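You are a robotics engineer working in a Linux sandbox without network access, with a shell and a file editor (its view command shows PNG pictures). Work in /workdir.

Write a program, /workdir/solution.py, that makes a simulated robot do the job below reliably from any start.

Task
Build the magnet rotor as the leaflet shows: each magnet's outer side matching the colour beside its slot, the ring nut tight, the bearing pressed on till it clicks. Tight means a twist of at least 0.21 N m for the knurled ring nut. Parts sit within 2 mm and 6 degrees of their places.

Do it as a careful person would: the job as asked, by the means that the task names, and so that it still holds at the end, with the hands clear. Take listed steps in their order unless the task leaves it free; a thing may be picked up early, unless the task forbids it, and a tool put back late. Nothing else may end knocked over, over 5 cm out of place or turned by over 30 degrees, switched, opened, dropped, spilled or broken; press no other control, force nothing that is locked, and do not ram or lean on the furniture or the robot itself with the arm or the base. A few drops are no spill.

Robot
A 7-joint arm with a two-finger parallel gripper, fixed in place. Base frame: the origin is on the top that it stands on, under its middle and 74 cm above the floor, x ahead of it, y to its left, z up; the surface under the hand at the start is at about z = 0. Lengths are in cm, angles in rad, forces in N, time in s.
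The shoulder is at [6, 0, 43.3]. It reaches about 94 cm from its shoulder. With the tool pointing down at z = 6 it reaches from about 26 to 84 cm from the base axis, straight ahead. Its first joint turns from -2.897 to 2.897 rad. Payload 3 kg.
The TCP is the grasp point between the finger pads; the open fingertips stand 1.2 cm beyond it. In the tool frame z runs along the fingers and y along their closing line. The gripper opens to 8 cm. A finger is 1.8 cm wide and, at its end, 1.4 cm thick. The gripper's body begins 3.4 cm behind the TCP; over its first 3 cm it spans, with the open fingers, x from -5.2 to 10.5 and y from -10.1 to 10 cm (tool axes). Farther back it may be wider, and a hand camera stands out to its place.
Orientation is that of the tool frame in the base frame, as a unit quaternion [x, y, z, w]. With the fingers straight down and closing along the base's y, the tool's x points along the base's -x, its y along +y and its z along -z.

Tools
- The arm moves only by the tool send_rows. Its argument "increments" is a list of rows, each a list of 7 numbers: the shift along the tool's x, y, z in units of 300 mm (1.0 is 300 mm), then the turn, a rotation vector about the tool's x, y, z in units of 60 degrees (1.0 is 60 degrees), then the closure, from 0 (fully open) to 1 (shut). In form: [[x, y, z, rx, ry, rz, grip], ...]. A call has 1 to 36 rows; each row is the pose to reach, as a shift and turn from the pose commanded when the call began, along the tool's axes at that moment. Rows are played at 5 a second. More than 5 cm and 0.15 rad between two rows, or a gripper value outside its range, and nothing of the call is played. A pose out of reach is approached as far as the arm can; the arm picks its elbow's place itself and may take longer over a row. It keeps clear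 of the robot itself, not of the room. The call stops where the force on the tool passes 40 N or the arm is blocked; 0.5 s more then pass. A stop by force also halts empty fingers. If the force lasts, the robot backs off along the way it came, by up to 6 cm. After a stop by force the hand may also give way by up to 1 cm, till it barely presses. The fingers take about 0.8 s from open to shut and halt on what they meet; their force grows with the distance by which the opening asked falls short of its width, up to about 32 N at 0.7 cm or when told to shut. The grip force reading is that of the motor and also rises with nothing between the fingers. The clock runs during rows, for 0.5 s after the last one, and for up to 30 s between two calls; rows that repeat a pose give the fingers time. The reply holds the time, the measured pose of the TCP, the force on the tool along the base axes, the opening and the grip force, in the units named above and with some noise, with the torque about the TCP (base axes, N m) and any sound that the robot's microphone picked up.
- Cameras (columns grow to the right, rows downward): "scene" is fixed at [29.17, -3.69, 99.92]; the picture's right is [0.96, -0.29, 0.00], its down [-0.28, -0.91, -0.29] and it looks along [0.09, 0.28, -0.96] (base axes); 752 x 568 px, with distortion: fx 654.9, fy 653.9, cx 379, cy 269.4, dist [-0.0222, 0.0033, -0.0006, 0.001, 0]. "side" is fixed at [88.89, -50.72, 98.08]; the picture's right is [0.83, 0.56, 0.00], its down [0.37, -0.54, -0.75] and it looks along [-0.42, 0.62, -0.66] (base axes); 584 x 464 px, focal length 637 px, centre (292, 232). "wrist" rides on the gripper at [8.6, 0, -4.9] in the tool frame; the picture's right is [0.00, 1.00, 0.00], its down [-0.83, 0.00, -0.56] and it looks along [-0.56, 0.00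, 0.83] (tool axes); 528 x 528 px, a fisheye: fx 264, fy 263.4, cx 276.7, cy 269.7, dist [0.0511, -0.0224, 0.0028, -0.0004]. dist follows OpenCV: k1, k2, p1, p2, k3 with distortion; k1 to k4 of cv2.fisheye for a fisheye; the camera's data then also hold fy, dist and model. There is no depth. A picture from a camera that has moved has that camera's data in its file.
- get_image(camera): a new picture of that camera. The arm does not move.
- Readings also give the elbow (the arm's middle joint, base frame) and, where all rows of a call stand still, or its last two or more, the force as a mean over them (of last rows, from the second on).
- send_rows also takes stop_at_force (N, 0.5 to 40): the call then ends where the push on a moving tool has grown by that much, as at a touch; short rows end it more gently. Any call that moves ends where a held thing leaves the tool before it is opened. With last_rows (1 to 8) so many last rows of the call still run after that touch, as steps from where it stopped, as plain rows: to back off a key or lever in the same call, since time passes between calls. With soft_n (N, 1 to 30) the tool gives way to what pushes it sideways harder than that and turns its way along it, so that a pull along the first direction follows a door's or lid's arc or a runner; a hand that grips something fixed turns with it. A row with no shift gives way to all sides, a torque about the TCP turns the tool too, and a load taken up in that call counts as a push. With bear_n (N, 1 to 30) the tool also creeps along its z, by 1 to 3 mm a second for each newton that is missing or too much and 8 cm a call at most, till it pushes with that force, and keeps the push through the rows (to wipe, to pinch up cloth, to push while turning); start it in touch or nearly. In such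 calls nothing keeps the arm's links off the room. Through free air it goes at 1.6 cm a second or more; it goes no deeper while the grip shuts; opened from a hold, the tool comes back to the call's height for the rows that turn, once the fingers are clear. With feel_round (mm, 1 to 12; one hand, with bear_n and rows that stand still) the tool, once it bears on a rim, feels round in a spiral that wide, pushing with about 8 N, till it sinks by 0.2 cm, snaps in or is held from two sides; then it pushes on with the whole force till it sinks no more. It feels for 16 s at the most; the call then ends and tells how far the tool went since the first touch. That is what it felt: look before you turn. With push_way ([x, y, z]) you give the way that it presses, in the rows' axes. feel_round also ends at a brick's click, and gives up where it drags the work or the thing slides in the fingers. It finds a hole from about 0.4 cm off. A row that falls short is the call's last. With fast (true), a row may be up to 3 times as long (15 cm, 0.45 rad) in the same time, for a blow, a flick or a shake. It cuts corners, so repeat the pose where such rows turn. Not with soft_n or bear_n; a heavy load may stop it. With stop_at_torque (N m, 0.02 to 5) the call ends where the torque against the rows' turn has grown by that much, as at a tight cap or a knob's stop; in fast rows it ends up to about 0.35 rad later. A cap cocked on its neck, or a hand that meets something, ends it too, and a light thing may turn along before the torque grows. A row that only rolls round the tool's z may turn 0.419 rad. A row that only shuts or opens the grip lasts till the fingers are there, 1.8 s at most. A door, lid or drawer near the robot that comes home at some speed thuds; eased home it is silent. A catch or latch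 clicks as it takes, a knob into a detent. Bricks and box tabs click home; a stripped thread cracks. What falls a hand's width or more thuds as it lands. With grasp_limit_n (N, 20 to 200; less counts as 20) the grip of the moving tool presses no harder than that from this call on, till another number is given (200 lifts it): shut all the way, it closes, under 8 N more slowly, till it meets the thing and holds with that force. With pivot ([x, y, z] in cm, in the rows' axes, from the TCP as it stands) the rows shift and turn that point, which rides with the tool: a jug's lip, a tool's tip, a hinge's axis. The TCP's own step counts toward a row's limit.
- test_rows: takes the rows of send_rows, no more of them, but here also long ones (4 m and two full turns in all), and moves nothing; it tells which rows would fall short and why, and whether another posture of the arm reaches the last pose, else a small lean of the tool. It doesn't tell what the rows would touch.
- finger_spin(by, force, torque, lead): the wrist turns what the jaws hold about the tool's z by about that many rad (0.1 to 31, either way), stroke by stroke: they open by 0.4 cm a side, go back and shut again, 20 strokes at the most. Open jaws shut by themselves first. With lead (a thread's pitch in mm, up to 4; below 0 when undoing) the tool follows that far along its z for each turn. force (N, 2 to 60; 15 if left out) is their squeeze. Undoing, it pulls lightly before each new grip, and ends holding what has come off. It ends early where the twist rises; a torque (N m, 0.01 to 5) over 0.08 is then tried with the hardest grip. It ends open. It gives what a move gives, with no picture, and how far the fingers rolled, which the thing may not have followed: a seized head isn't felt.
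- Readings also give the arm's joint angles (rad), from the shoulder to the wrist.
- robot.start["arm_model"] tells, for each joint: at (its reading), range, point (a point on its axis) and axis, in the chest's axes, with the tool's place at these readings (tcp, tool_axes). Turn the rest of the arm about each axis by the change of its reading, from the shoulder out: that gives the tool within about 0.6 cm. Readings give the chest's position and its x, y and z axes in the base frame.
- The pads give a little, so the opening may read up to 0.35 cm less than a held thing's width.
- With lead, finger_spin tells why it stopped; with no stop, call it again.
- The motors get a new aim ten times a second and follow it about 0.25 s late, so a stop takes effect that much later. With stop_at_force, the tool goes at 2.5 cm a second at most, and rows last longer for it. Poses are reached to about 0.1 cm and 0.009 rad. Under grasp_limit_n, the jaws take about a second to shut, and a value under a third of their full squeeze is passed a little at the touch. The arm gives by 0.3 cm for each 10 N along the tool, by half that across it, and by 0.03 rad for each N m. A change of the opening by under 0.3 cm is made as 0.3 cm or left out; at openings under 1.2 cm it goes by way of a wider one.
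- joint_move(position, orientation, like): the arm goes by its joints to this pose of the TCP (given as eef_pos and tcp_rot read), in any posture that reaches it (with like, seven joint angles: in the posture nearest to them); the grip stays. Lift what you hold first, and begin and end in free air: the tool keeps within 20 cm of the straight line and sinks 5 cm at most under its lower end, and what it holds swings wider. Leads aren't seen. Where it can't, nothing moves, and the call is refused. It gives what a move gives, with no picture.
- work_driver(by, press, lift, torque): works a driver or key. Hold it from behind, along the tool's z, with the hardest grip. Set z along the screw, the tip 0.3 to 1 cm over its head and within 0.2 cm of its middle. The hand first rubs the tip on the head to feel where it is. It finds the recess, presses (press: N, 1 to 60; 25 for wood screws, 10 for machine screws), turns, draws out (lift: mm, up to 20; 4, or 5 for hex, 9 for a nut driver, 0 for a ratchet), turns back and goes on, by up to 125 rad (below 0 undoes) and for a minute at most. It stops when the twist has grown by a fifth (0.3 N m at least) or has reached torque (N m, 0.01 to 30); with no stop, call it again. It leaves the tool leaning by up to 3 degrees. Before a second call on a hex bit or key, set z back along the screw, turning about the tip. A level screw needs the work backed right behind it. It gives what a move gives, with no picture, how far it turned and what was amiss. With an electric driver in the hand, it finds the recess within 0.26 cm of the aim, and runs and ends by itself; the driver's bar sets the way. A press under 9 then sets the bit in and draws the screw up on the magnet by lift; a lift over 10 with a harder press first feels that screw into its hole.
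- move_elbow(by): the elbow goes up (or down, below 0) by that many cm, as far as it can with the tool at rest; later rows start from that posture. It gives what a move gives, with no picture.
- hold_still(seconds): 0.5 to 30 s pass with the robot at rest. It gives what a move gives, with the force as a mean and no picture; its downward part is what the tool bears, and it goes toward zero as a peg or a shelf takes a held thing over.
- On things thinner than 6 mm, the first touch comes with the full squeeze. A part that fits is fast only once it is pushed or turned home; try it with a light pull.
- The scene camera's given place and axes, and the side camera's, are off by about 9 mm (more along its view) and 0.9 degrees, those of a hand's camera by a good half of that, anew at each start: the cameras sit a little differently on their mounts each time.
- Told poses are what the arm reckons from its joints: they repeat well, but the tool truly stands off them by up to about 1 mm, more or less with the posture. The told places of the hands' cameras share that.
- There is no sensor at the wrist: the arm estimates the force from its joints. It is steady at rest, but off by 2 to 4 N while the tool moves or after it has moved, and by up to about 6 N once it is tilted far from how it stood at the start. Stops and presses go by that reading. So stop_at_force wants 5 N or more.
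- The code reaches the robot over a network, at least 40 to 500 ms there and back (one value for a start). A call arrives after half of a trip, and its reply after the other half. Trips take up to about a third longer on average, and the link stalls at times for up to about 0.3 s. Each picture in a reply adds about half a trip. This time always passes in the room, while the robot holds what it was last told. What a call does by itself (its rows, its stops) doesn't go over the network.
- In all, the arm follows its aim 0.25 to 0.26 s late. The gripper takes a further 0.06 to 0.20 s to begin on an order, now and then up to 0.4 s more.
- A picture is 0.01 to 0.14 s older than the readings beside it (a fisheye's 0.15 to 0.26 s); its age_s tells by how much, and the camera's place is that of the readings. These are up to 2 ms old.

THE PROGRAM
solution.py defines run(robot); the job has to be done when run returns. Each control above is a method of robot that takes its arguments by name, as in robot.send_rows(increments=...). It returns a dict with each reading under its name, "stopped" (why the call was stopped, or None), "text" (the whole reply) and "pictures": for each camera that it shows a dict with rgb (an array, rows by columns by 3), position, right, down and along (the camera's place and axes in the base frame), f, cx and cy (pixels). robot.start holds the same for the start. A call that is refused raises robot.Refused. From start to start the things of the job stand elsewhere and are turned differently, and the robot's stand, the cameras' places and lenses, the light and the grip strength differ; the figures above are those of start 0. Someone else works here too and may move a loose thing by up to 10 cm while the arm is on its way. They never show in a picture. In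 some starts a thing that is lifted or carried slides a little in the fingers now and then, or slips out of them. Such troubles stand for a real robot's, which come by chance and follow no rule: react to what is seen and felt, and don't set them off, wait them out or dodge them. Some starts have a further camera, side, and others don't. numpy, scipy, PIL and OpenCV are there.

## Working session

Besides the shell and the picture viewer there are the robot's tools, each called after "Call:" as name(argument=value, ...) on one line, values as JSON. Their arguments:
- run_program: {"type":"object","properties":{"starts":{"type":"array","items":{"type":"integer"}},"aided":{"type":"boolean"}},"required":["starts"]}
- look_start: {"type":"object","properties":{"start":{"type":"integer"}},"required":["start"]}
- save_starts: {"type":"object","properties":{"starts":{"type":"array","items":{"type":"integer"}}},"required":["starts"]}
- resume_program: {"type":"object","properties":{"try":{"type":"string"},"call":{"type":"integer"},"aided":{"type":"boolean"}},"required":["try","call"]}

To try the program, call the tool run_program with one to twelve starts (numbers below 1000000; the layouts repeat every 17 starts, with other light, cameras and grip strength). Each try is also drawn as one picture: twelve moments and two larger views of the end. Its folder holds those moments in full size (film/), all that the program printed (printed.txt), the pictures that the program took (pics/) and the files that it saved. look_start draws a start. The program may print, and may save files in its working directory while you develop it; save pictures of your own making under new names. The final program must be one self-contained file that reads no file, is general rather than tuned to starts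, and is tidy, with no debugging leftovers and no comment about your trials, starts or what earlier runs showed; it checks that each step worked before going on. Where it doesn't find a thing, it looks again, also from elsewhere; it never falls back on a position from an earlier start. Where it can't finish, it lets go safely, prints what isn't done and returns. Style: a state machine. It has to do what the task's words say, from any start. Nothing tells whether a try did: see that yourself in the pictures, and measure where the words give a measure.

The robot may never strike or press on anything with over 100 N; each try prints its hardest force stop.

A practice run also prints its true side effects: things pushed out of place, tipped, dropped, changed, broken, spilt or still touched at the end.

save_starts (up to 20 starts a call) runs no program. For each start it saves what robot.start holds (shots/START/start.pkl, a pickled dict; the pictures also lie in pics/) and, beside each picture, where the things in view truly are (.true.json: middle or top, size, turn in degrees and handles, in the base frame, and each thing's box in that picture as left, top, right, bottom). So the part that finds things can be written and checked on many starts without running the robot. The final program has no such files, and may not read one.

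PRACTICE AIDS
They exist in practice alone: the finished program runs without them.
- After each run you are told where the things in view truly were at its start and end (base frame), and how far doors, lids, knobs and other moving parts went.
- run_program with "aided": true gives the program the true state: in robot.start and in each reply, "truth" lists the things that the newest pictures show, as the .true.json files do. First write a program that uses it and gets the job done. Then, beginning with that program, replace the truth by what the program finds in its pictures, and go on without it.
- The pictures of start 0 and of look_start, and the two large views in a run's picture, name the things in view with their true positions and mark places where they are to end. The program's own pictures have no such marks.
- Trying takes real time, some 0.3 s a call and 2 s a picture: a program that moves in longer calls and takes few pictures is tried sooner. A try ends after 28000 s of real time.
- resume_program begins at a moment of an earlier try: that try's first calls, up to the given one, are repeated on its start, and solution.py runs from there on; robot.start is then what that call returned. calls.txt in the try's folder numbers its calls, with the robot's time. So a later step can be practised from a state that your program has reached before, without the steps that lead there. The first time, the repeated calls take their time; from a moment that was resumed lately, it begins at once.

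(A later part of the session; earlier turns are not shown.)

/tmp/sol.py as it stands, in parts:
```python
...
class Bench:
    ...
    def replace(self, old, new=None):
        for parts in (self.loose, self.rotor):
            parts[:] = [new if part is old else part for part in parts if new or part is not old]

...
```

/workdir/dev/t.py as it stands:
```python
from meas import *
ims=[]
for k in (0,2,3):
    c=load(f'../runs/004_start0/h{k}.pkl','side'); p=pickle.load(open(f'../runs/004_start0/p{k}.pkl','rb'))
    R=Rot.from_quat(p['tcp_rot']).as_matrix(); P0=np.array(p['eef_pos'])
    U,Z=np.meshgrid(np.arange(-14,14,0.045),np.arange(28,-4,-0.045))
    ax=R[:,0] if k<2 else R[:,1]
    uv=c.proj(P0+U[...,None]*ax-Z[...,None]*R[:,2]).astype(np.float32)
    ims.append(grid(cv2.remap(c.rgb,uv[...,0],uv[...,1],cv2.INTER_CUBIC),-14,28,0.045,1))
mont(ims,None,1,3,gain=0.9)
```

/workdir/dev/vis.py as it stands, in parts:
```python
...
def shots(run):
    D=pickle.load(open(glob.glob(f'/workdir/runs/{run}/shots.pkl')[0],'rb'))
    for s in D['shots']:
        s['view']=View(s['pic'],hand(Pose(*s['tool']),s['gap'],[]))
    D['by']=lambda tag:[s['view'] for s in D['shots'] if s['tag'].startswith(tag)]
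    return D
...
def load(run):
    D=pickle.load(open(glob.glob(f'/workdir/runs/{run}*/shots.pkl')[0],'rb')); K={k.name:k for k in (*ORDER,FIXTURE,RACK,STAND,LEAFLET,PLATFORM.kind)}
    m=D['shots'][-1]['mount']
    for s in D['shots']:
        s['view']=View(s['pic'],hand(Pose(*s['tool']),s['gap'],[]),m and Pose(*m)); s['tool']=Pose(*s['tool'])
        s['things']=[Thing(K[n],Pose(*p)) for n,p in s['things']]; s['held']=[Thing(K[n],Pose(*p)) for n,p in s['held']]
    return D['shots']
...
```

```bash
cd /workdir && cat src/e_find.py src/f_bench.py src/g_scout.py
```

```text
# ---------------------------------------------------------------- finding things

def colour_layer(views, colour, points, hiding):
    """How much of the colour the views show at a grid of points, and where any of them sees the grid."""
    total, weights = np.zeros(points.shape[:2], np.float32), np.zeros(points.shape[:2], np.float32)
    for view in views:
        coarse = points[1::3, 1::3]
        nearness = (view.camera.p[2] / np.linalg.norm(coarse - view.camera.p, axis=-1) ** 3) * 1e3
        weight = np.float32(nearness * view.shows(coarse, hiding))
        weight = cv2.resize(cv2.erode(weight, None), total.shape, interpolation=cv2.INTER_NEAREST)
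        total += weight * view.has_colour(points, colour)
        weights += weight
    return total / (weights + 1e-9), np.float32(weights > 0)


def candidates(kind, views, middle, half, hiding=(), count=3):
    """The places within a square on the table that have a thing's colours, each with a score from 0 to 1."""
    reach = max(np.linalg.norm(points[:, :2], axis=1).max() for _, points in kind.patches)
    step = 0.2 if reach < 4 else 0.3 if reach < 15 else 0.7
    margin = int(reach / step) + 1
    places = grid(middle * [1, 1, 0], half + margin * step, step)
    layers = [colour_layer(views, colour, places + points[0, 2] * UP, hiding) for colour, points in kind.patches]
    bins, inner = step * (np.arange(-margin, margin + 2) - 0.5), np.s_[margin:-margin, margin:-margin]
    best = best_yaw = 0
    for yaw in np.linspace(0, kind.period, int(kind.period * reach / (2 * step)) + 1, endpoint=False):
        score = 1
        for (_, points), (layer, seen) in zip(kind.patches, layers):
            x, y, _ = upright([0, 0, 0], yaw).apply(points).T
            kernel = np.float32(np.histogram2d(y, x, bins=[bins, bins])[0] / len(points))
            score = score * (cv2.filter2D(layer, -1, kernel) / np.maximum(cv2.filter2D(seen, -1, kernel), 0.6))[inner]
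        best, best_yaw = np.maximum(best, score), np.where(score > best, yaw, best_yaw)
    best = cv2.GaussianBlur(best, (3, 3), 0.5)
    peaks = np.argwhere((best == ndimage.maximum_filter(best, int(3 / step))) & (best > 0.08))
    peaks = sorted(map(tuple, peaks), key=lambda peak: -best[peak])[:count]
    return [(float(best[peak]), Thing(kind, upright(places[inner][peak], best_yaw[peak]))) for peak in peaks]


def sightings(kind, views, middle, half, hiding=()):
    """Things of this kind that both colours and edges speak for, the likeliest first, each with a score."""
    found = []
    for score, thing in candidates(kind, views, middle, half, hiding):
        spread, yaw, z = 0.25, 0.06 * (kind.period > 0), 0.4 * (isinstance(kind, Part) and len(views) > 1)
        if kind is LEAFLET_FOOT:
            thing, spread, yaw = Thing(LEAFLET, thing.pose * LEAFLET_LEAN), 0.6, 0.03
        nearest = sorted(views, key=lambda view: (not view.shows(thing.pose.apply([[0, 0, 1]]))[0],
                                                  np.linalg.norm(view.camera.p - thing.pose.p)))[:4]
        thing, quality = fit(thing, nearest, freedom(spread, spread, z, yaw), hiding)
        found.append((score * quality, thing))
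    return sorted(found, key=lambda sighting: -sighting[0])


# ---------------------------------------------------------------- the bench and the ways over it

KEY_SEARCH = -3.6  # how far the shaft may have to be turned until its flats find the pocket

Plan = namedtuple("Plan", "cost part gap route")


class Bench:
    """Where everything is, as last seen."""

    def __init__(self):
        self.fixed = {PLATFORM.kind: PLATFORM}
        self.loose = []  # the parts that wait for their turn
        self.rotor = []  # the parts that are mounted, in their order
        self.slots = []  # the numbers of the core's slots that are still empty

    def things(self, *but):
        return [thing for thing in [*self.fixed.values(), *self.loose, *self.rotor]
                if not any(thing is other for other in but)]

    def obstacles(self, *but):
        return surface_of(self.things(*but))

    def replace(self, old, new=None):
        for parts in (self.loose, self.rotor):
            parts[:] = [new if part is old else part for part in parts if new or part is not old]

    def base_of(self, kind):
        """The thing that a part goes into or onto."""
        return self.fixed[FIXTURE] if kind is SHAFT else self.rotor[1 if kind is MAGNET else 0]

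    def seats(self, kind):
        """The poses in which a part may end."""
        base = self.base_of(kind).pose
        if kind is MAGNET:  # the even slots have red beside them, and a magnet's red side is its +x
            slot = self.slots[0]
            return [upright(base.p, base.yaw + slot * TAU / 6) * upright([SLOT_RADIUS, 0, 0], slot * np.pi)]
        place = base.p if kind is SHAFT else base.apply(SHAFT.height * UP)
        count = 6 if kind is CORE else 12
        return [upright(place, self.fixed[FIXTURE].pose.yaw + k * TAU / count).at_height(kind.seat)
                for k in range(count)]


class Planner:
    """Chooses grips and ways that the arm can reach and that keep the hand clear of everything."""

    LEANS = (0.0, 0.2, -0.2, 0.35, -0.35, 0.5, -0.5, -0.65, -0.8)
    HOVER = 4.0

    def __init__(self, arm, bench):
        self.arm, self.bench = arm, bench

    def cheapest(self, ways, gap, obstacles, leeway, load=None):
        """Of several lists of poses, the route through the one that suits the arm best; None if none does.

        A way costs more as the hand has less room than the leeway, and as the camera turns away from the robot.
        """
        options, best = [], None
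        for way in ways:
            room = self.arm.room(along(way, 3.0), gap, obstacles)
            swivel = wrap(way[0].yaw - bearing_of(self.arm.kinematics.shoulder - way[0].p))
            if room > 0.15:
                options.append((1.5 * max(0.0, 1 - room / leeway) ** 2 + 0.05 * abs(swivel), way))
        for cost, way in sorted(options, key=lambda option: option[0]):
            if best and cost >= best.cost:
                break
            route = self.arm.route(way, gap, obstacles, load)
            if route and (best is None or cost + route.cost < best.cost):
                best = route._replace(cost=cost + route.cost)
        return best

    def view(self, place, height, swivel=0.0, aside=0.0):
        """The route to a pose that looks down on a place; swivel turns the camera away from the robot's side."""
        shoulder = self.arm.kinematics.shoulder * [1, 1, 0]
        outward = bearing_of(place - shoulder)
        yaw = outward + np.pi + swivel
        over = shoulder + np.clip(flat_distance(place, shoulder), 30, 66) * heading(outward)
        pose, obstacles = tool_pose(over + aside * heading(yaw) + height * UP, yaw), self.bench.obstacles()
        return self.arm.route([pose], 8.0, obstacles) if self.arm.room([pose], 8.0, obstacles) > 2.5 else None

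    def grips(self, part, lean):
        """The tool's poses round a part at this lean, where the table leaves room for the hand."""
        lowest = FINGERTIP * np.cos(lean) + 0.9 * abs(np.sin(lean)) + 0.15
        place = part.pose.p + max(part.kind.grip, lowest) * UP
        count = 2 if part.kind is MAGNET else 24
        poses = [tool_pose(place, part.pose.yaw + k * TAU / count, lean) for k in range(count)]
        return [pose for pose in poses if pose.apply(HAND_CORNERS)[:, 2].min() > 0.8]

    def pick(self, parts, seats):
        """The best way to take one of these parts so that it can be put on one of the seats."""
        best = None
        for lean in self.LEANS:
            for part in parts:
                if best and 1.2 * abs(lean) >= best.cost:
                    return best
                gap, obstacles = min(8.0, part.kind.width + 1.4), self.bench.obstacles(part)
                ways = [[grip.raised(self.HOVER), grip] for grip in self.grips(part, lean)]
                for group in ([way] for way in ways) if part.kind is MAGNET else [ways]:
                    route = self.cheapest(group, gap, obstacles, 1.0 if part.kind is MAGNET else 1.8)
                    onward = route and self.place(part.at(route.way[-1].inverse() * part.pose), seats, part)
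                    cost = 1.2 * abs(lean) + route.cost + 0.5 * onward.cost if onward else np.inf
                    if cost < (best.cost if best else np.inf):
                        best = Plan(cost, part, gap, route)
        return best

    def descent(self, load, seat, obstacles):
        """The tool's poses with a held part over its seat, and as far down as the hand has room."""
        kind = load.kind
        hover, low = (seat.at_height(z) * load.pose.inverse() for z in (kind.entry + 1.5, kind.rest))
        while self.arm.room([low], kind.width + 0.8, obstacles) < 0.2 and low.p[2] < hover.p[2] - 2.7:
            low = low.raised(0.15)
        turns = np.linspace(0, KEY_SEARCH, 5)[1:] if kind is SHAFT else []
        return [hover, low, *(low.turned(angle * UP, seat.p) for angle in turns)]

    def place(self, load, seats, *but):
        """The route that brings a held part down to one of its seats."""
        obstacles = self.bench.obstacles(*but)
        ways = [self.descent(load, seat, obstacles) for seat in seats]
        return self.cheapest(ways, load.kind.width + 0.8, obstacles, 0.3, load)

    def over(self, part, place, gap, yaws):
        """The route that brings the upright tool down to a place at a mounted part."""
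        ways = [[tool_pose(place + height * UP, yaw) for height in (3.0, 0.5)] for yaw in yaws]
        return self.cheapest(ways, gap, self.bench.obstacles(part), 0.3)


class Scout:
    """Takes the pictures and keeps the bench up to date."""

    def __init__(self, robot, arm, bench, planner):
        self.robot, self.arm, self.bench, self.planner = robot, arm, bench, planner
        self.mount = None  # how the hand's camera sits against its told pose

    def look(self):
        time.sleep(0.3)  # a picture is a little older than its readings
        picture = self.robot.get_image(camera="wrist")["pictures"]["wrist"]
        return View(picture, hand(self.arm.pose, self.arm.gap, []), self.mount)

    def tour(self, stations):
        """Views from those stations that the arm can get to; a station is what Planner.view takes."""
        views = []
        for station in stations:
            route = self.planner.view(*station)
            if route:
                self.arm.travel(route, self.bench.obstacles(), 8.0)
                views.append(self.look())
        return views

    def find(self, kind, views, middle, half, least=0.3):
        """The likeliest thing of this kind round a place, or None."""
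        found = sightings(kind, views, middle, half, self.bench.things())
        if not found or found[0][0] < least:
            return None
        thing = found[0][1]
        return thing.at(thing.pose.at_height(0)) if thing.pose.p[2] < 0.3 else thing

    def find_fixture(self):
        """Roughly where the fixture is: from the first pictures, or else from others."""
        views = [View(picture, hand(self.arm.pose, self.arm.gap, []) if name == "wrist" else None)
                 for name, picture in self.robot.start["pictures"].items()]
        for side in (0.0, 0.8, -0.8, 1.5, -1.5, None):
            found = [candidate for view in views
                     for candidate in candidates(FIXTURE, [view], np.array([45.0, 0, 0]), 70, [PLATFORM], 1)]
            score, fixture = max(found, key=lambda candidate: candidate[0], default=(0, None))
            if score > 0.1:
                return fixture
            if side is not None:
                views = self.tour([(50 * heading(side), HIGH)])
                views.append(View(self.robot.get_image(camera="scene")["pictures"]["scene"]))
        raise Trouble("the fixture is not to be seen")

    def calibrate(self, views, rough):
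        """Finds how the camera sits on the hand, and with that the fixture's true pose."""
        found = [(score, view, fixture) for view in views
                 for score, fixture in sightings(FIXTURE, [view], rough.pose.p, 5, [PLATFORM])[:1]]
        if len(found) < 3:
            raise Trouble("the fixture does not show from near by")
        best = max(found, key=lambda sighting: sighting[0])[2]
        fits = [(view, *fit(best.at(upright(fixture.pose.p, best.pose.yaw)), [view], freedom(0.25, 0.25, yaw=0.03)))
                for _, view, fixture in found]
        good = [(view, fixture) for view, fixture, quality in fits if quality > 0.3]
        mount, fixture, quality = fit_mount(best, good) if len(good) >= 3 else (None, None, 0)
        if quality < 0.3:
            raise Trouble("the views of the fixture do not agree")
        self.mount = mount
        for view in views:
            view.camera = view.told * mount
        return fixture

    def survey(self):
        """Maps the bench: first from above the leaflet, then from lower down."""
        bench, arm = self.bench, self.arm
        bench.fixed, bench.loose, arm.travel_height = {PLATFORM.kind: PLATFORM}, [], HIGH
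        rough = self.find_fixture()
        middle = rough.pose.p
        outward = 18 * heading(bearing_of(middle - arm.kinematics.shoulder))
        high = self.tour([(middle - outward, HIGH), *((middle, HIGH, swivel) for swivel in (-1.4, 0, 1.4)),
                          (middle + outward, HIGH)])
        leaflet = self.find(LEAFLET_FOOT, high, middle, 45, 0.12)
        if not leaflet:
            high += self.tour([(middle + 22 * heading(k * TAU / 4), HIGH, 0.7) for k in range(4)])
            leaflet = self.find(LEAFLET_FOOT, high, middle, 45, 0.12)
        if leaflet:
            bench.fixed[LEAFLET] = leaflet
        arm.travel_height = LOW
        views = high + self.tour([(middle, LOW, *side) for side in ((2.1, 4), (0.7, -6), (-0.7, 4), (-2.1, -6))])
        bench.fixed[FIXTURE] = self.calibrate(views, rough)
        if leaflet:
            bench.fixed[LEAFLET] = fit(leaflet, high, freedom(0.4, 0.4, yaw=0.02), bench.things(leaflet))[0]
        self.find_rack(views)
        for kind in (CORE, PLATE, STAND, SHAFT, BEARING, NUT):
            thing = self.find(kind, views, middle, 46)
            if thing and kind is STAND:
                bench.fixed[STAND] = thing
            elif thing:
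                bench.loose.append(thing)

    def find_rack(self, views):
        """Notes the rack and its magnets; of the fixture's like sides, its x is the one along the rack."""
        bench, fixture = self.bench, self.bench.fixed[FIXTURE]
        rack = self.find(RACK, views, fixture.pose.p, 46)
        if not rack:
            raise Trouble("the rack is not to be seen")
        yaw = rack.pose.yaw + wrap(fixture.pose.yaw - rack.pose.yaw, FIXTURE.period)
        bench.fixed.update({RACK: rack, FIXTURE: fixture.at(upright(fixture.pose.p, yaw))})
        bench.loose += self.racked_magnets(views)

    def racked_magnets(self, views):
        """The magnets that stand in the rack, each the way round that its colours tell."""
        pockets = [Thing(MAGNET, self.bench.fixed[RACK].pose * pocket) for pocket in RACK_POCKETS]
        magnets = []
        for magnet in pockets:
            others = [thing for thing in self.bench.things() + pockets if thing is not magnet]
            ways = [magnet, magnet.at(magnet.pose.turned(np.pi * UP))]
            scores = [likeness(way, views, others) for way in ways]
            if max(scores) > 0.15:
                magnets.append(ways[np.argmax(scores)])
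        return magnets

    def refit(self, thing, views, twists, others):
        """A thing as the views have it, near where it was; None if the last view does not bear it out."""
        seen, quality = fit(thing, views, twists, others)
        return seen if quality > 0.25 and likeness(seen, views[-1:], others) > 0.25 else None

    def follow(self, part, views):
        """Brings a loose part up to date; gives it, or None where it is not seen."""
        seen = self.refit(part, views, freedom(0.25, 0.25, yaw=0.04 * (part.kind.period > 0)), self.bench.things(part))
        self.bench.replace(part, seen or part)
        return seen

    def follow_base(self, kind, views):
        """Brings up to date what a part goes onto: the core may have turned, and the shaft may lean in its pocket."""
        base = self.bench.base_of(kind)
        others, top = self.bench.things(base) + self.arm.held(), base.pose.apply([[0, 0, base.kind.height]])
        if base.kind is CORE:
            seen, quality = fit(base, views, freedom(0.1, 0.1, yaw=0.04), others)
        elif base.kind is SHAFT and views[-1].shows(top, others)[0]:
            seen, quality = fit(base, views, np.eye(6)[3:5] * 0.008, others)
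        else:
            return
        if quality > 0.3:
            self.bench.replace(base, seen)

    def follow_load(self, view):
        """Brings the held part's place in the fingers up to date; tells whether it is seen there."""
        arm = self.arm
        part, = arm.held()
        seen = self.refit(part, [view], freedom(0.1, 0.1, yaw=0.03 * (part.kind is CORE)), self.bench.things())
        if seen:
            arm.load = seen.at(arm.pose.inverse() * seen.pose)
        return seen is not None

    def height_on_rotor(self, part, views):
        """How high the foot of a mounted part is; None where the views do not show the part."""
        kind, others = part.kind, self.bench.things(part)
        if kind is MAGNET:  # its top lies a little under the core's, and shows all the same
            part = part.at(self.bench.seats(MAGNET)[0])
            others = [other.at(other.pose.raised(-0.15)) if other.kind is CORE else other for other in others]
        trials = [part.at(part.pose.at_height(z)) for z in np.arange(kind.seat, kind.entry, 0.15)]
        scores = [likeness(trial, views, others) - 0.05 * (trial.pose.p[2] - kind.seat) for trial in trials]
        seen = trials[np.argmax(scores)]
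        if max(scores) < 0.3:
            return None
        if kind is not MAGNET:
            seen = self.refit(seen, views, freedom(0.1, 0.1, 0.2, 0.04 * (kind is CORE)), others)
        if seen:
            self.bench.replace(self.bench.rotor[-1], seen.at(seen.pose.at_height(kind.seat)))
        return seen and seen.pose.p[2]

    def slot_is_empty(self, views):
        """Tells whether the mouth of the slot that is next looks black."""
        mouth = self.bench.seats(MAGNET)[0].apply(lattice([-0.1, 0, 0.1], np.linspace(-0.6, 0.6, 7), 3))
        hiding = [self.bench.rotor[0], *self.arm.held()]
        black = np.concatenate([(view.has_colour(mouth, BLACK) & view.has_colour(mouth, ~BLUE)
                                 & view.has_colour(mouth, ~RED))[view.shows(mouth, hiding)] for view in views])
        return black.sum() >= 0.6 * len(black)

    def search(self, kind, place):
        """Looks for a loose part: round the place where it was last, then all over the bench."""
        middle = self.bench.fixed[FIXTURE].pose.p
        near = [(place, LOW, swivel, -3) for swivel in (-1.0, 1.0)]
        wide = [(middle + 20 * heading(k * TAU / 5), LOW + 8, (-1) ** k) for k in range(5)]
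        views = []
        for stations, centre, half in ((near, place, 15), (wide, middle, 55)):
            views += self.tour(stations)
            part = views and self.find(kind, views, centre, half)
            if part:
                self.bench.loose.append(part)
                return
        raise Trouble("it is not to be found")
```

```bash
cd /workdir && cat src/h_job.py dev/log.py dev/vis.py dev/show.sh dev/mk.sh; cat /tmp/t.py; ls runs; du -sh runs shots; df -h /workdir
```

```text
# ---------------------------------------------------------------- the job

class Job:
    """The state machine: each state does one step, checks it, and gives the state to go on with."""

    PATIENCE = 8  # how many troubles one part may give
    TWIST = 0.3  # N m; tight is 0.21

    def __init__(self, robot):
        self.arm, self.bench = Arm(robot), Bench()
        self.planner = Planner(self.arm, self.bench)
        self.scout = Scout(robot, self.arm, self.bench, self.planner)
        self.done = 0  # how many parts are checked to be home
        self.surveyed = self.fastened = False
        self.troubles = 0
        self.plan = self.descent = self.last_place = None

    @property
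    def kind(self):
        return ORDER[self.done]

    def run(self):
        state = self.survey
        while state:
            try:
                state = state()
            except Trouble as trouble:
                print(f"{state.__name__}: {trouble}")
                self.troubles += 1
                state = self.recover if self.troubles <= self.PATIENCE else self.give_up

    def survey(self):
        self.scout.survey()
        self.surveyed, self.last_place = True, self.bench.fixed[FIXTURE].pose.p
        return self.choose

    def choose(self):
        """Picks the next part and the way to take it."""
        parts = [part for part in self.bench.loose if part.kind is self.kind]
        if not parts:
            return self.search
        self.plan = self.planner.pick(parts, self.bench.seats(self.kind))
        if not self.plan:
            for part in parts:
                self.lose(part)
            raise Trouble(f"the hand can't get at the {self.kind.name}")
        return self.approach

    def lose(self, part):
        self.bench.replace(part)
        self.last_place = part.pose.p * [1, 1, 0]

    def search(self):
        self.scout.search(self.kind, self.last_place)
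        return self.choose

    def approach(self):
        """Comes down over the part, and makes sure on the way that it is still there."""
        arm, (_, planned, gap, route) = self.arm, self.plan
        arm.travel(route, self.bench.obstacles(), gap)
        part, views = planned, []
        for pose in route.way[:2]:
            if not arm.is_at(pose):
                arm.move(pose, rest=1)
            views.append(self.scout.look())
            seen = self.scout.follow(part, views)
            if not seen:
                self.lose(part)
                raise Trouble(f"the {part.kind.name} is not where it was")
            part = seen
            if flat_distance(part.pose.p, planned.pose.p) > 0.5:
                return self.choose
        shift = part.pose * planned.pose.inverse()
        self.plan = self.plan._replace(part=part, route=route._replace(way=[shift * pose for pose in route.way]))
        return self.grasp

    def grasp(self):
        arm, part, grip = self.arm, self.plan.part, self.plan.route.way[-1]
        arm.place_exactly(grip.raised(Planner.HOVER - 1.5), within=0.05)
        if arm.touch(grip, 8, 0.4) and arm.pose.p[2] > grip.p[2] + 0.25:
            raise Trouble(f"the fingers met something at the {part.kind.name}")
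        arm.place_exactly(grip, within=0.05)
        arm.send([arm.aim] * 7, 0.0)
        if not arm.grips(part.kind):
            arm.set_gap(self.plan.gap)
            raise Trouble(f"the fingers did not close on the {part.kind.name}")
        self.bench.replace(part)
        arm.take(part)
        arm.move(arm.aim.raised(2.0), step=0.6)
        return self.carry

    def carry(self):
        """Brings the part over its seat, and measures both in one picture."""
        arm, bench, kind = self.arm, self.bench, self.kind
        route = self.planner.place(arm.load, bench.seats(kind))
        if not route:
            raise Trouble(f"the {kind.name} can't be brought to its seat")
        arm.travel(route, bench.obstacles())
        arm.move(route.way[1], rest=1)
        view = self.scout.look()
        if not (arm.grips(kind) and self.scout.follow_load(view)):
            raise Trouble(f"the {kind.name} is not in the fingers as it was taken")
        self.scout.follow_base(kind, [view])
        if kind is MAGNET and not self.scout.slot_is_empty([view]):
            raise Trouble("the slot is not empty")
        held, = arm.held()
        seat = min(bench.seats(kind), key=lambda seat: abs(wrap(seat.yaw - held.pose.yaw)))
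        self.plan = self.plan._replace(part=held.at(seat))
        self.descent = self.planner.descent(arm.load, seat, bench.obstacles())
        return self.mount

    def mount(self):
        """Lowers the part onto the rotor, and lets go once it is guided."""
        arm, part, (hover, low, *_) = self.arm, self.plan.part, self.descent
        rim = hover.p[2] - 1.5
        if part.kind is SHAFT:
            self.key_in(low, rim)
        else:
            self.slide_on(low, rim)
        if arm.pose.p[2] > rim - 1.0:
            raise Trouble(f"the {part.kind.name} does not go on")
        arm.load = None
        self.bench.rotor.append(part)
        arm.set_gap(part.kind.width + 0.8)
        return self.inspect

    def slide_on(self, low, rim):
        """Goes down; where the part meets the rim, it hops a little aside and tries again."""
        arm, hop = self.arm, 0.11 if self.kind is MAGNET else 0.16
        for forward, aside in ((0, 0), (-1, 0), (1, 0), (0, 1), (0, -1), (-2, 0), (2, 0)):
            goal = low.moved(hop * (forward * heading(low.yaw) + aside * heading(low.yaw + TAU / 4)))
            arm.place_exactly(goal.at_height(rim + 0.5))
            arm.touch(goal, 8)
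            if arm.pose.p[2] < rim - 0.5:
                break
            arm.move(arm.aim.at_height(rim + 0.5), step=0.5)
        if low.p[2] + 0.5 < arm.pose.p[2] < rim - 0.5:
            arm.bear_down(6, feel_round=2)

    def key_in(self, low, rim):
        """Turns the shaft on the fixture, the way that the nut will, until its flats drop into the pocket."""
        arm, axis = self.arm, self.plan.part.pose.p
        arm.place_exactly(low.at_height(rim + 0.5))
        arm.touch(low, 8)
        for angles in np.split(np.linspace(0, KEY_SEARCH, 91)[1:], 10):
            if arm.pose.p[2] < rim - 0.4:
                break
            arm.bear_down(4, [low.turned(angle * UP, axis).at_height(arm.aim.p[2]) for angle in angles])
        for force in (6, 6, 10):
            if arm.pose.p[2] > low.p[2] + 0.15:
                arm.bear_down(force)

    def inspect(self):
        """Looks whether the last part is on the rotor, and how far down."""
        scout, kind = self.scout, self.kind
        views = self.views_of(self.bench.rotor[-1])
        scout.follow_base(kind, views)
        height = scout.height_on_rotor(self.bench.rotor[-1], views)
        if height is None:
            if kind is not MAGNET or scout.slot_is_empty(views):
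                self.lose(self.bench.rotor[-1])
            raise Trouble(f"the {kind.name} does not show on the rotor")
        if kind is NUT and not self.fastened:
            return self.tighten
        if (kind is BEARING and not self.fastened) or height > kind.seat + 0.25:
            return self.press
        return self.accept

    def views_of(self, part):
        """A slanted and a steep view of a mounted part."""
        arm = self.arm
        if flat_distance(arm.aim.p, part.pose.p) > 2.0:
            self.go_over(part, LOW - 3, part.kind.width + 0.8)
        arm.move(arm.aim.at_height(max(14.0, part.pose.p[2] + part.kind.height + 3.5)), step=1.5, rest=1)
        slanted, above = self.scout.look(), arm.aim.at_height(LOW + 0.5)
        back = above.moved(-3.5 * heading(above.yaw))
        arm.move(above if arm.kinematics.follow(along([arm.aim, back]), arm.joints) is None else back, rest=1)
        return [slanted, self.scout.look()]

    def go_over(self, part, height, gap, turning=0.0):
        """Brings the upright tool over a mounted part, to just above this height."""
        yaws = part.pose.yaw + (np.array([0, np.pi]) if part.kind is MAGNET else np.arange(12) * TAU / 12)
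        place = part.pose.p if part.kind is MAGNET else self.bench.seats(NUT)[0].p
        route = self.planner.over(part, upright(place).at_height(height).p, gap, yaws)
        if not route:
            raise Trouble(f"the hand can't get at the {part.kind.name}")
        self.arm.travel(route, self.bench.obstacles(), gap)
        self.arm.move(route.way[1])
        return route.way[2].at_height(height)

    def tighten(self):
        """Screws the nut down until the twist has risen."""
        arm, nut = self.arm, self.bench.rotor[-1]
        grip = self.go_over(nut, NUT.rest + NUT.grip, NUT.width + 1.4)
        arm.place_exactly(grip.raised(2.0))
        if arm.touch(grip, 8) and arm.pose.p[2] > grip.p[2] + 0.25:
            raise Trouble("the fingers met something at the ring nut")
        for _ in range(5):
            stopped = arm.call("finger_spin", by=25, force=15, torque=self.TWIST, lead=1.0)
            arm.gap_asked = max(arm.gap, NUT.width + 1.0)
            if stopped:
                break
        self.fastened = "rose to the torque" in (stopped or "")
        if not self.fastened:
            raise Trouble(f"the ring nut did not come tight: {stopped}")
        return self.inspect

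    def press(self):
        """Pushes the part home with the fingertips; the bearing till it clicks."""
        arm, part, kind = self.arm, self.bench.rotor[-1], self.kind
        home = kind.seat + kind.height + FINGERTIP
        gap = {MAGNET: 0.0, BEARING: 1.45}.get(kind, 2.2)
        goal = self.go_over(part, max(home, SHAFT.seat + SHAFT.height + FINGERTIP - 1.0), gap)
        arm.place_exactly(arm.aim)
        arm.touch(goal.at_height(home - 0.3), 8)
        arm.sounds.clear()
        for force in (12, 18, 24, 30) if kind is BEARING else (10,):
            arm.bear_down(force, [goal.at_height(arm.aim.p[2])] * 8)
            if arm.sounds:
                break
        self.fastened = any(word in sound for sound in arm.sounds for word in ("snap", "click"))
        arm.move(arm.aim.raised(1.5), step=0.5)
        if not self.fastened:
            raise Trouble(f"the {kind.name} needed a push" if kind is not BEARING else "the bearing did not click")
        return self.inspect

    def accept(self):
        bench = self.bench
        if self.kind is CORE:  # the slots that point along the arm's reach leave it the least choice: they go first
            core = bench.rotor[-1].pose
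            outward = bearing_of(core.p - self.arm.kinematics.shoulder)
            bench.slots = sorted(range(6), key=lambda slot: -abs(np.cos(core.yaw + slot * TAU / 6 - outward)))
        elif self.kind is MAGNET:
            bench.slots.pop(0)
        self.done, self.troubles, self.fastened = self.done + 1, 0, False
        return self.choose if self.done < len(ORDER) else self.finish

    def recover(self):
        """Backs off, and takes the job up where the hand and the bench now stand."""
        arm = self.arm
        arm.aim = arm.pose
        if arm.load and not arm.grips(arm.load.kind):
            self.lose(*arm.held())
            arm.load = None
        arm.leave()
        if not self.surveyed:
            return self.survey
        if self.done == len(ORDER):
            return self.finish
        if arm.load:
            return self.carry
        return self.inspect if len(self.bench.rotor) > self.done else self.choose

    def finish(self):
        self.arm.leave()
        self.arm.move(self.arm.aim.at_height(max(self.arm.aim.p[2], LOW + 6)))
        print("The rotor is built.")

    def give_up(self):
        print("Not done:", ", ".join(kind.name for kind in ORDER[self.done:]))
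        try:
            self.arm.leave()
        except Trouble as trouble:
            print(f"The hand could not be drawn back: {trouble}")


def run(robot):
    Job(robot).run()


# ================================================================ development logging (not part of the solution)
import pickle, sys, traceback
np.set_printoptions(precision=2, suppress=True, linewidth=200)
LOG = open('log.txt', 'w'); SHOTS = []; CTX = {}
def say(*a): print(*a, file=LOG, flush=True)
def _true(kind, near):
    w = kind.name.split()[-1]
    c = [t for t in CTX.get('truth') or [] if t['name'].split()[-1] == w]
    return min(c, key=lambda t: np.linalg.norm(np.array(t['centre']) - near)) if c else None
def _err(thing):
    c = thing.pose.apply([0, 0, thing.kind.height / 2]); t = _true(thing.kind, c)
    if not t: return f'at {thing.pose.p} yaw {np.degrees(thing.pose.yaw):.0f}'
    return f"at {thing.pose.p} err {c - t['centre']} dyaw {np.degrees(wrap(thing.pose.yaw - np.radians(t['yaw']), thing.kind.period or 1e-9)):.0f} tilt {t.get('tilt')}"
class _Robot:
    def __init__(s, r): s.r = r; s.start = r.start; s.Refused = r.Refused; s.n = 0
    def __getattr__(s, name):
        def f(**k):
            s.n += 1
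            try: r = getattr(s.r, name)(**k)
            except s.Refused as e: say(f'    #{s.n} {name} REFUSED {e}'); raise
            if name == 'get_image': CTX['truth'] = r.get('truth'); CTX['pic'] = r['pictures'].get('wrist')
            o = {a: b for a, b in k.items() if a not in ('increments', 'position', 'orientation', 'like', 'push_way', 'camera')}
            if o or r.get('stopped') or r.get('heard'):
                say(f"    #{s.n} t{r['time']:.0f} {name} {o} p {r['eef_pos']} F {r['ft_force']} gap {r['finger_gap']}", *[f'{a}: {str(r[a])[:150]}' for a in ('stopped', 'heard', 'fingers rolled') if r.get(a)])
            return r
        return f
_look = Scout.look
def look(self):
    v = _look(self); j = CTX['job']
    SHOTS.append(dict(tag=f"{CTX['state']} {ORDER[min(j.done, 10)].name} {j.done}", pic=CTX['pic'], tool=tuple(self.arm.pose), gap=self.arm.gap, truth=CTX['truth'], mount=self.mount and tuple(self.mount), call=self.robot.n,
                      things=[(t.kind.name, tuple(t.pose)) for t in self.bench.things()], held=[(t.kind.name, tuple(t.pose)) for t in self.arm.held()]))
    say(f'  shot {len(SHOTS) - 1} call {self.robot.n}')
    return v
Scout.look = look
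_refit = Scout.refit
def refit(self, thing, views, twists, others):
    seen, q = fit(thing, views, twists, others); l = likeness(seen, views[-1:], others); r = _refit(self, thing, views, twists, others)
    say(f'  refit {thing.kind.name} n{len(views)} q {q:.2f} like {l:.2f} moved {seen.pose.apply([0,0,seen.kind.height]) - thing.pose.apply([0,0,thing.kind.height])}', _err(seen), '' if r else 'REJECTED')
    return r
Scout.refit = refit
_fb = Scout.follow_base
def follow_base(self, kind, views):
    a = self.bench.base_of(kind); _fb(self, kind, views); b = self.bench.base_of(kind); top = [0, 0, a.kind.height]
    if kind is not SHAFT: say(f'  base {a.kind.name} n{len(views)} top {b.pose.apply(top)} moved {b.pose.apply(top) - a.pose.apply(top)}', _err(b), 'KEPT' if a is b else '')
Scout.follow_base = follow_base
_hr = Scout.height_on_rotor
def hr(self, part, views):
    h = _hr(self, part, views); say('  height', h, _err(part)); return h
Scout.height_on_rotor = hr
_sightings = sightings
def sightings(kind, views, *a):
    r = _sightings(kind, views, *a)
    say(f'  sightings {kind.name} n{len(views)}', [round(s, 2) for s, _ in r], _err(r[0][1]) if r else '')
    return r
def _wrap(name):
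    f = getattr(Job, name)
    def g(self):
        CTX['state'] = name; p = self.arm.pose
        say(f"[{name}] {ORDER[min(self.done, 10)].name} {self.done} t{self.arm.reply['time']:.0f} cpu{time.process_time():.0f} call {self.scout.robot.n} p {p.p} yaw {np.degrees(p.yaw):.0f} lean {-p.R[2, 0]:.2f} gap {self.arm.gap}")
        try: return f(self)
        except Trouble as e: say('  TROUBLE', e); print(f'  ({self.done}) ', end=''); raise
    g.__name__ = name; setattr(Job, name, g)
for _n in STATES: _wrap(_n)
def run(robot):
    job = CTX['job'] = Job(_Robot(robot))
    try:
        if 'prepare' in globals(): prepare(job)
        job.run()
    except Exception: traceback.print_exc(file=sys.stdout)
    finally: pickle.dump(dict(shots=SHOTS, truth=CTX.get('truth'), start=robot.start.get('pictures')), open('shots.pkl', 'wb'))
    print('time', job.arm.reply['time'])
import sys,pickle,json,glob,time
def build(*names):
    exec(''.join(open(f'/workdir/src/{n}').read() for n in names),globals())
def nominal_tool(pic):
    cam=View(pic).told
    Rn=np.array([[0,1,0],[-0.8268,0,-0.5625],[-0.5625,0,0.8268]]).T
    return cam*Pose(np.array([8.6,0,-4.9]),Rotation.from_matrix(Rn).as_matrix()).inverse()
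def draw(view,things,half=70,sc=3,gain=1.4,others=(),centre=None):
    c=view.project(things[0].pose.apply([0,0,things[0].kind.height/2]) if centre is None else centre)
    x0,y0=c-half; n=int(2*half*sc)
    g=np.arange(n)/sc; X,Y=np.meshgrid(g+x0,g+y0)
    im=np.clip(cv2.remap(view.image,X.astype(np.float32),Y.astype(np.float32),cv2.INTER_CUBIC)*gain,0,255).astype(np.uint8)
    for t in things:
        o=Outline(view,t,[u for u in [*things,*others] if u is not t])
        if not len(o.edges): continue
        o.snap(t.pose,1.5); ag=o.agreement(t.pose)
        for p,a in zip(o.drawn(t.pose),ag):
            cv2.circle(im,tuple(((p-[x0,y0])*sc*16).astype(int)),12,(0,255,0) if a>0.3 else (255,0,255),-1,cv2.LINE_AA,4)
    return im
def sheet(ims,cols=4,size=390,out='/workdir/pics/a.png'):
    ims=[cv2.resize(i,(size,size),interpolation=cv2.INTER_AREA) if size else i for i in ims]
    while len(ims)%cols: ims.append(ims[0]*0)
    cv2.imwrite(out,np.vstack([np.hstack(ims[i:i+cols]) for i in range(0,len(ims),cols)])[:,:,::-1])
def shots(run):
    D=pickle.load(open(glob.glob(f'/workdir/runs/{run}/shots.pkl')[0],'rb'))
    for s in D['shots']:
        s['view']=View(s['pic'],hand(Pose(*s['tool']),s['gap'],[]))
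    D['by']=lambda tag:[s['view'] for s in D['shots'] if s['tag'].startswith(tag)]
    return D
def wire(view,things,sc=1.0,gain=1.5):
    im=np.clip(cv2.resize(view.image,None,fx=sc,fy=sc,interpolation=cv2.INTER_CUBIC)*gain,0,255).astype(np.uint8)
    for t in things:
        o=Outline(view,t)
        for p in o.drawn(t.pose)[::2]: cv2.circle(im,tuple((((p+.5)*sc-.5)*16).astype(int)),8,(0,255,0),-1,cv2.LINE_AA,4)
    return im
def true_things(D):
    o={}
    mags=sorted([t for t in D['truth'] if 'magnet' in t['name']],key=lambda t:np.hypot(*t['centre'][:2]))
    c=np.array(mags[0]['centre']); P=upright([c[0],c[1],0],bearing_of(np.array(mags[-1]['centre'])-c))
    o={'fixture':Thing(FIXTURE,P*upright([-15,3,0])),'rack':Thing(RACK,P*upright([8,0,0])),'stand':Thing(STAND,P*upright([-30,12,0]))}
    K={'shaft':SHAFT,'core':CORE,'plate':PLATE,'nut':NUT,'bearing':BEARING}
    for i,t in enumerate(mags): o[f'magnet{i}']=Thing(MAGNET,upright([*t['centre'][:2],0.4],np.radians(t['yaw'])))
    for t in D['truth']:
        n=t['name'].split()[-1]; p=upright([*t['centre'][:2],t['foot_top_z'][0]],np.radians(t['yaw']))
        if n=='leaflet': o[n]=Thing(LEAFLET,p*upright([0,-9.65,0])*LEAFLET_LEAN)
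        if n in K: o[n]=Thing(K[n],p)
    return o
def calib(D,views,F):
    S=[]
    for v in views:
        v.camera=v.told
        c=candidates(FIXTURE,[v],F.pose.p,3)
        if c:
            t,q=fit(c[0][1].at(upright(c[0][1].pose.p,F.pose.yaw)),[v],freedom(0.25,0.25,yaw=0.03))
            if q>0.3: S.append((v,t))
    m,f,q=fit_mount(F,S)
    for s in D['shots']: s['view'].camera=s['view'].told*m
    return m,f,q,len(S)
VISION=('a_head.py','b_shapes.py','b_things.py','d_view.py','e_find.py')
ALL=('a_head.py','b_shapes.py','b_things.py','c_arm.py','d_view.py','e_find.py','f_bench.py','g_scout.py','h_job.py')
def load(run):
    D=pickle.load(open(glob.glob(f'/workdir/runs/{run}*/shots.pkl')[0],'rb')); K={k.name:k for k in (*ORDER,FIXTURE,RACK,STAND,LEAFLET,PLATFORM.kind)}
    m=D['shots'][-1]['mount']
    for s in D['shots']:
        s['view']=View(s['pic'],hand(Pose(*s['tool']),s['gap'],[]),m and Pose(*m)); s['tool']=Pose(*s['tool'])
        s['things']=[Thing(K[n],Pose(*p)) for n,p in s['things']]; s['held']=[Thing(K[n],Pose(*p)) for n,p in s['held']]
    return D['shots']
def crop(view,centre,half=50,sc=4,gain=1.5):
    x0,y0=view.project(np.array(centre,float))-half; g=np.arange(int(2*half*sc))/sc; X,Y=np.meshgrid(g+x0,g+y0)
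    return np.clip(cv2.remap(view.image,X.astype(np.float32),Y.astype(np.float32),cv2.INTER_CUBIC)*gain,0,255).astype(np.uint8)
#!/bin/bash
# show.sh run from-pattern lines
f=$(ls -d /workdir/runs/$1 /workdir/runs/$1* 2>/dev/null|head -1)/log.txt
sed -n "/$2/,\$p" $f | grep -v "^\[choose\|^\[accept\|^\[recover" | sed -e "s/stopped: stopped in row/STOP/; s/: the force on the tool changed.*/ force/; s/send_rows //; s/{'stop_at_force': 8}/touch/; s/; the commanded.*//; s/ cpu[0-9]*//; s/dyaw -\?0 tilt 0//; s/  */ /g" | awk '/^ shot/{printf "s%s",$2; next} {print}' | cut -c1-170 | head -${3:-60}
#!/bin/bash
# usage: mk.sh [dev|final] [extra dev files]
cd /workdir
cat src/[a-h]_*.py > /tmp/sol.py
if [ "$1" = dev ]; then
  shift
  echo "STATES = [n for n in 'survey choose search approach grasp carry mount inspect tighten press accept recover finish give_up put_down stand_up regrip'.split() if hasattr(Job, n)]" >> /tmp/sol.py
  cat dev/log.py "$@" >> /tmp/sol.py
fi
cp /tmp/sol.py solution.py; python -m pyflakes solution.py 2>/dev/null | head; python -c "import ast;ast.parse(open('solution.py').read())"; wc -l solution.py
exec(open('/workdir/dev/vis.py').read()); build(*ALL); np.set_printoptions(precision=2,suppress=True,linewidth=220)
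S=load('014_start10'); ims=[]
for i in (51,60,67,68):
    s=S[i]; h=s['held'][0]; ims.append(draw(s['view'],[h],90 if i==51 else 50,4,1.5,s['things']))
for i in (61,62,63,64):
    s=S[i]; n=[t for t in s['things'] if t.kind is NUT][0]; n=n.at(upright([52.3,-4.26,9.6 if i<63 else 9.0])); ims.append(draw(s['view'],[n],45,4,1.5,[t for t in s['things'] if t.kind is not NUT]))
S=load('014_start1/')
k=[i for i,s in enumerate(S) if s['tag']=='inspect magnet 6'][:2]
for i in [k[0]-1]+k+[k[1]+1]:
    s=S[i]; ims.append(crop(s['view'],[25.8,-33.9,8.2 if i>=k[0] else 10],45,4,1.2))
sheet(ims)
002_start0
003_start10
004_start0
005_start10
006_start10
007_start10
008_start10
009_start10
010_start10
011_start10
012_start0
012_start15
013_start10
014_start1
014_start10
513M	runs
71M	shots
Filesystem      Size  Used Avail Use% Mounted on
/dev/vda        252G  2.0G   80G   3% /
```

```bash
cd /workdir && python - <<'E'
s=open('dev/vis.py').read()
s=s.replace("""D=pickle.load(open(glob.glob(f'/workdir/runs/{run}*/shots.pkl')[0],'rb')); K=""","""D=pickle.load(open((glob.glob(f'/workdir/runs/{run}/shots.pkl') or glob.glob(f'/workdir/runs/{run}*/shots.pkl'))[0],'rb')); K=""")
open('dev/vis.py','w').write(s)
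E
sed -i "s#014_start1/#014_start1#" /tmp/t.py && python /tmp/t.py && echo ok
```

```text
ok
```

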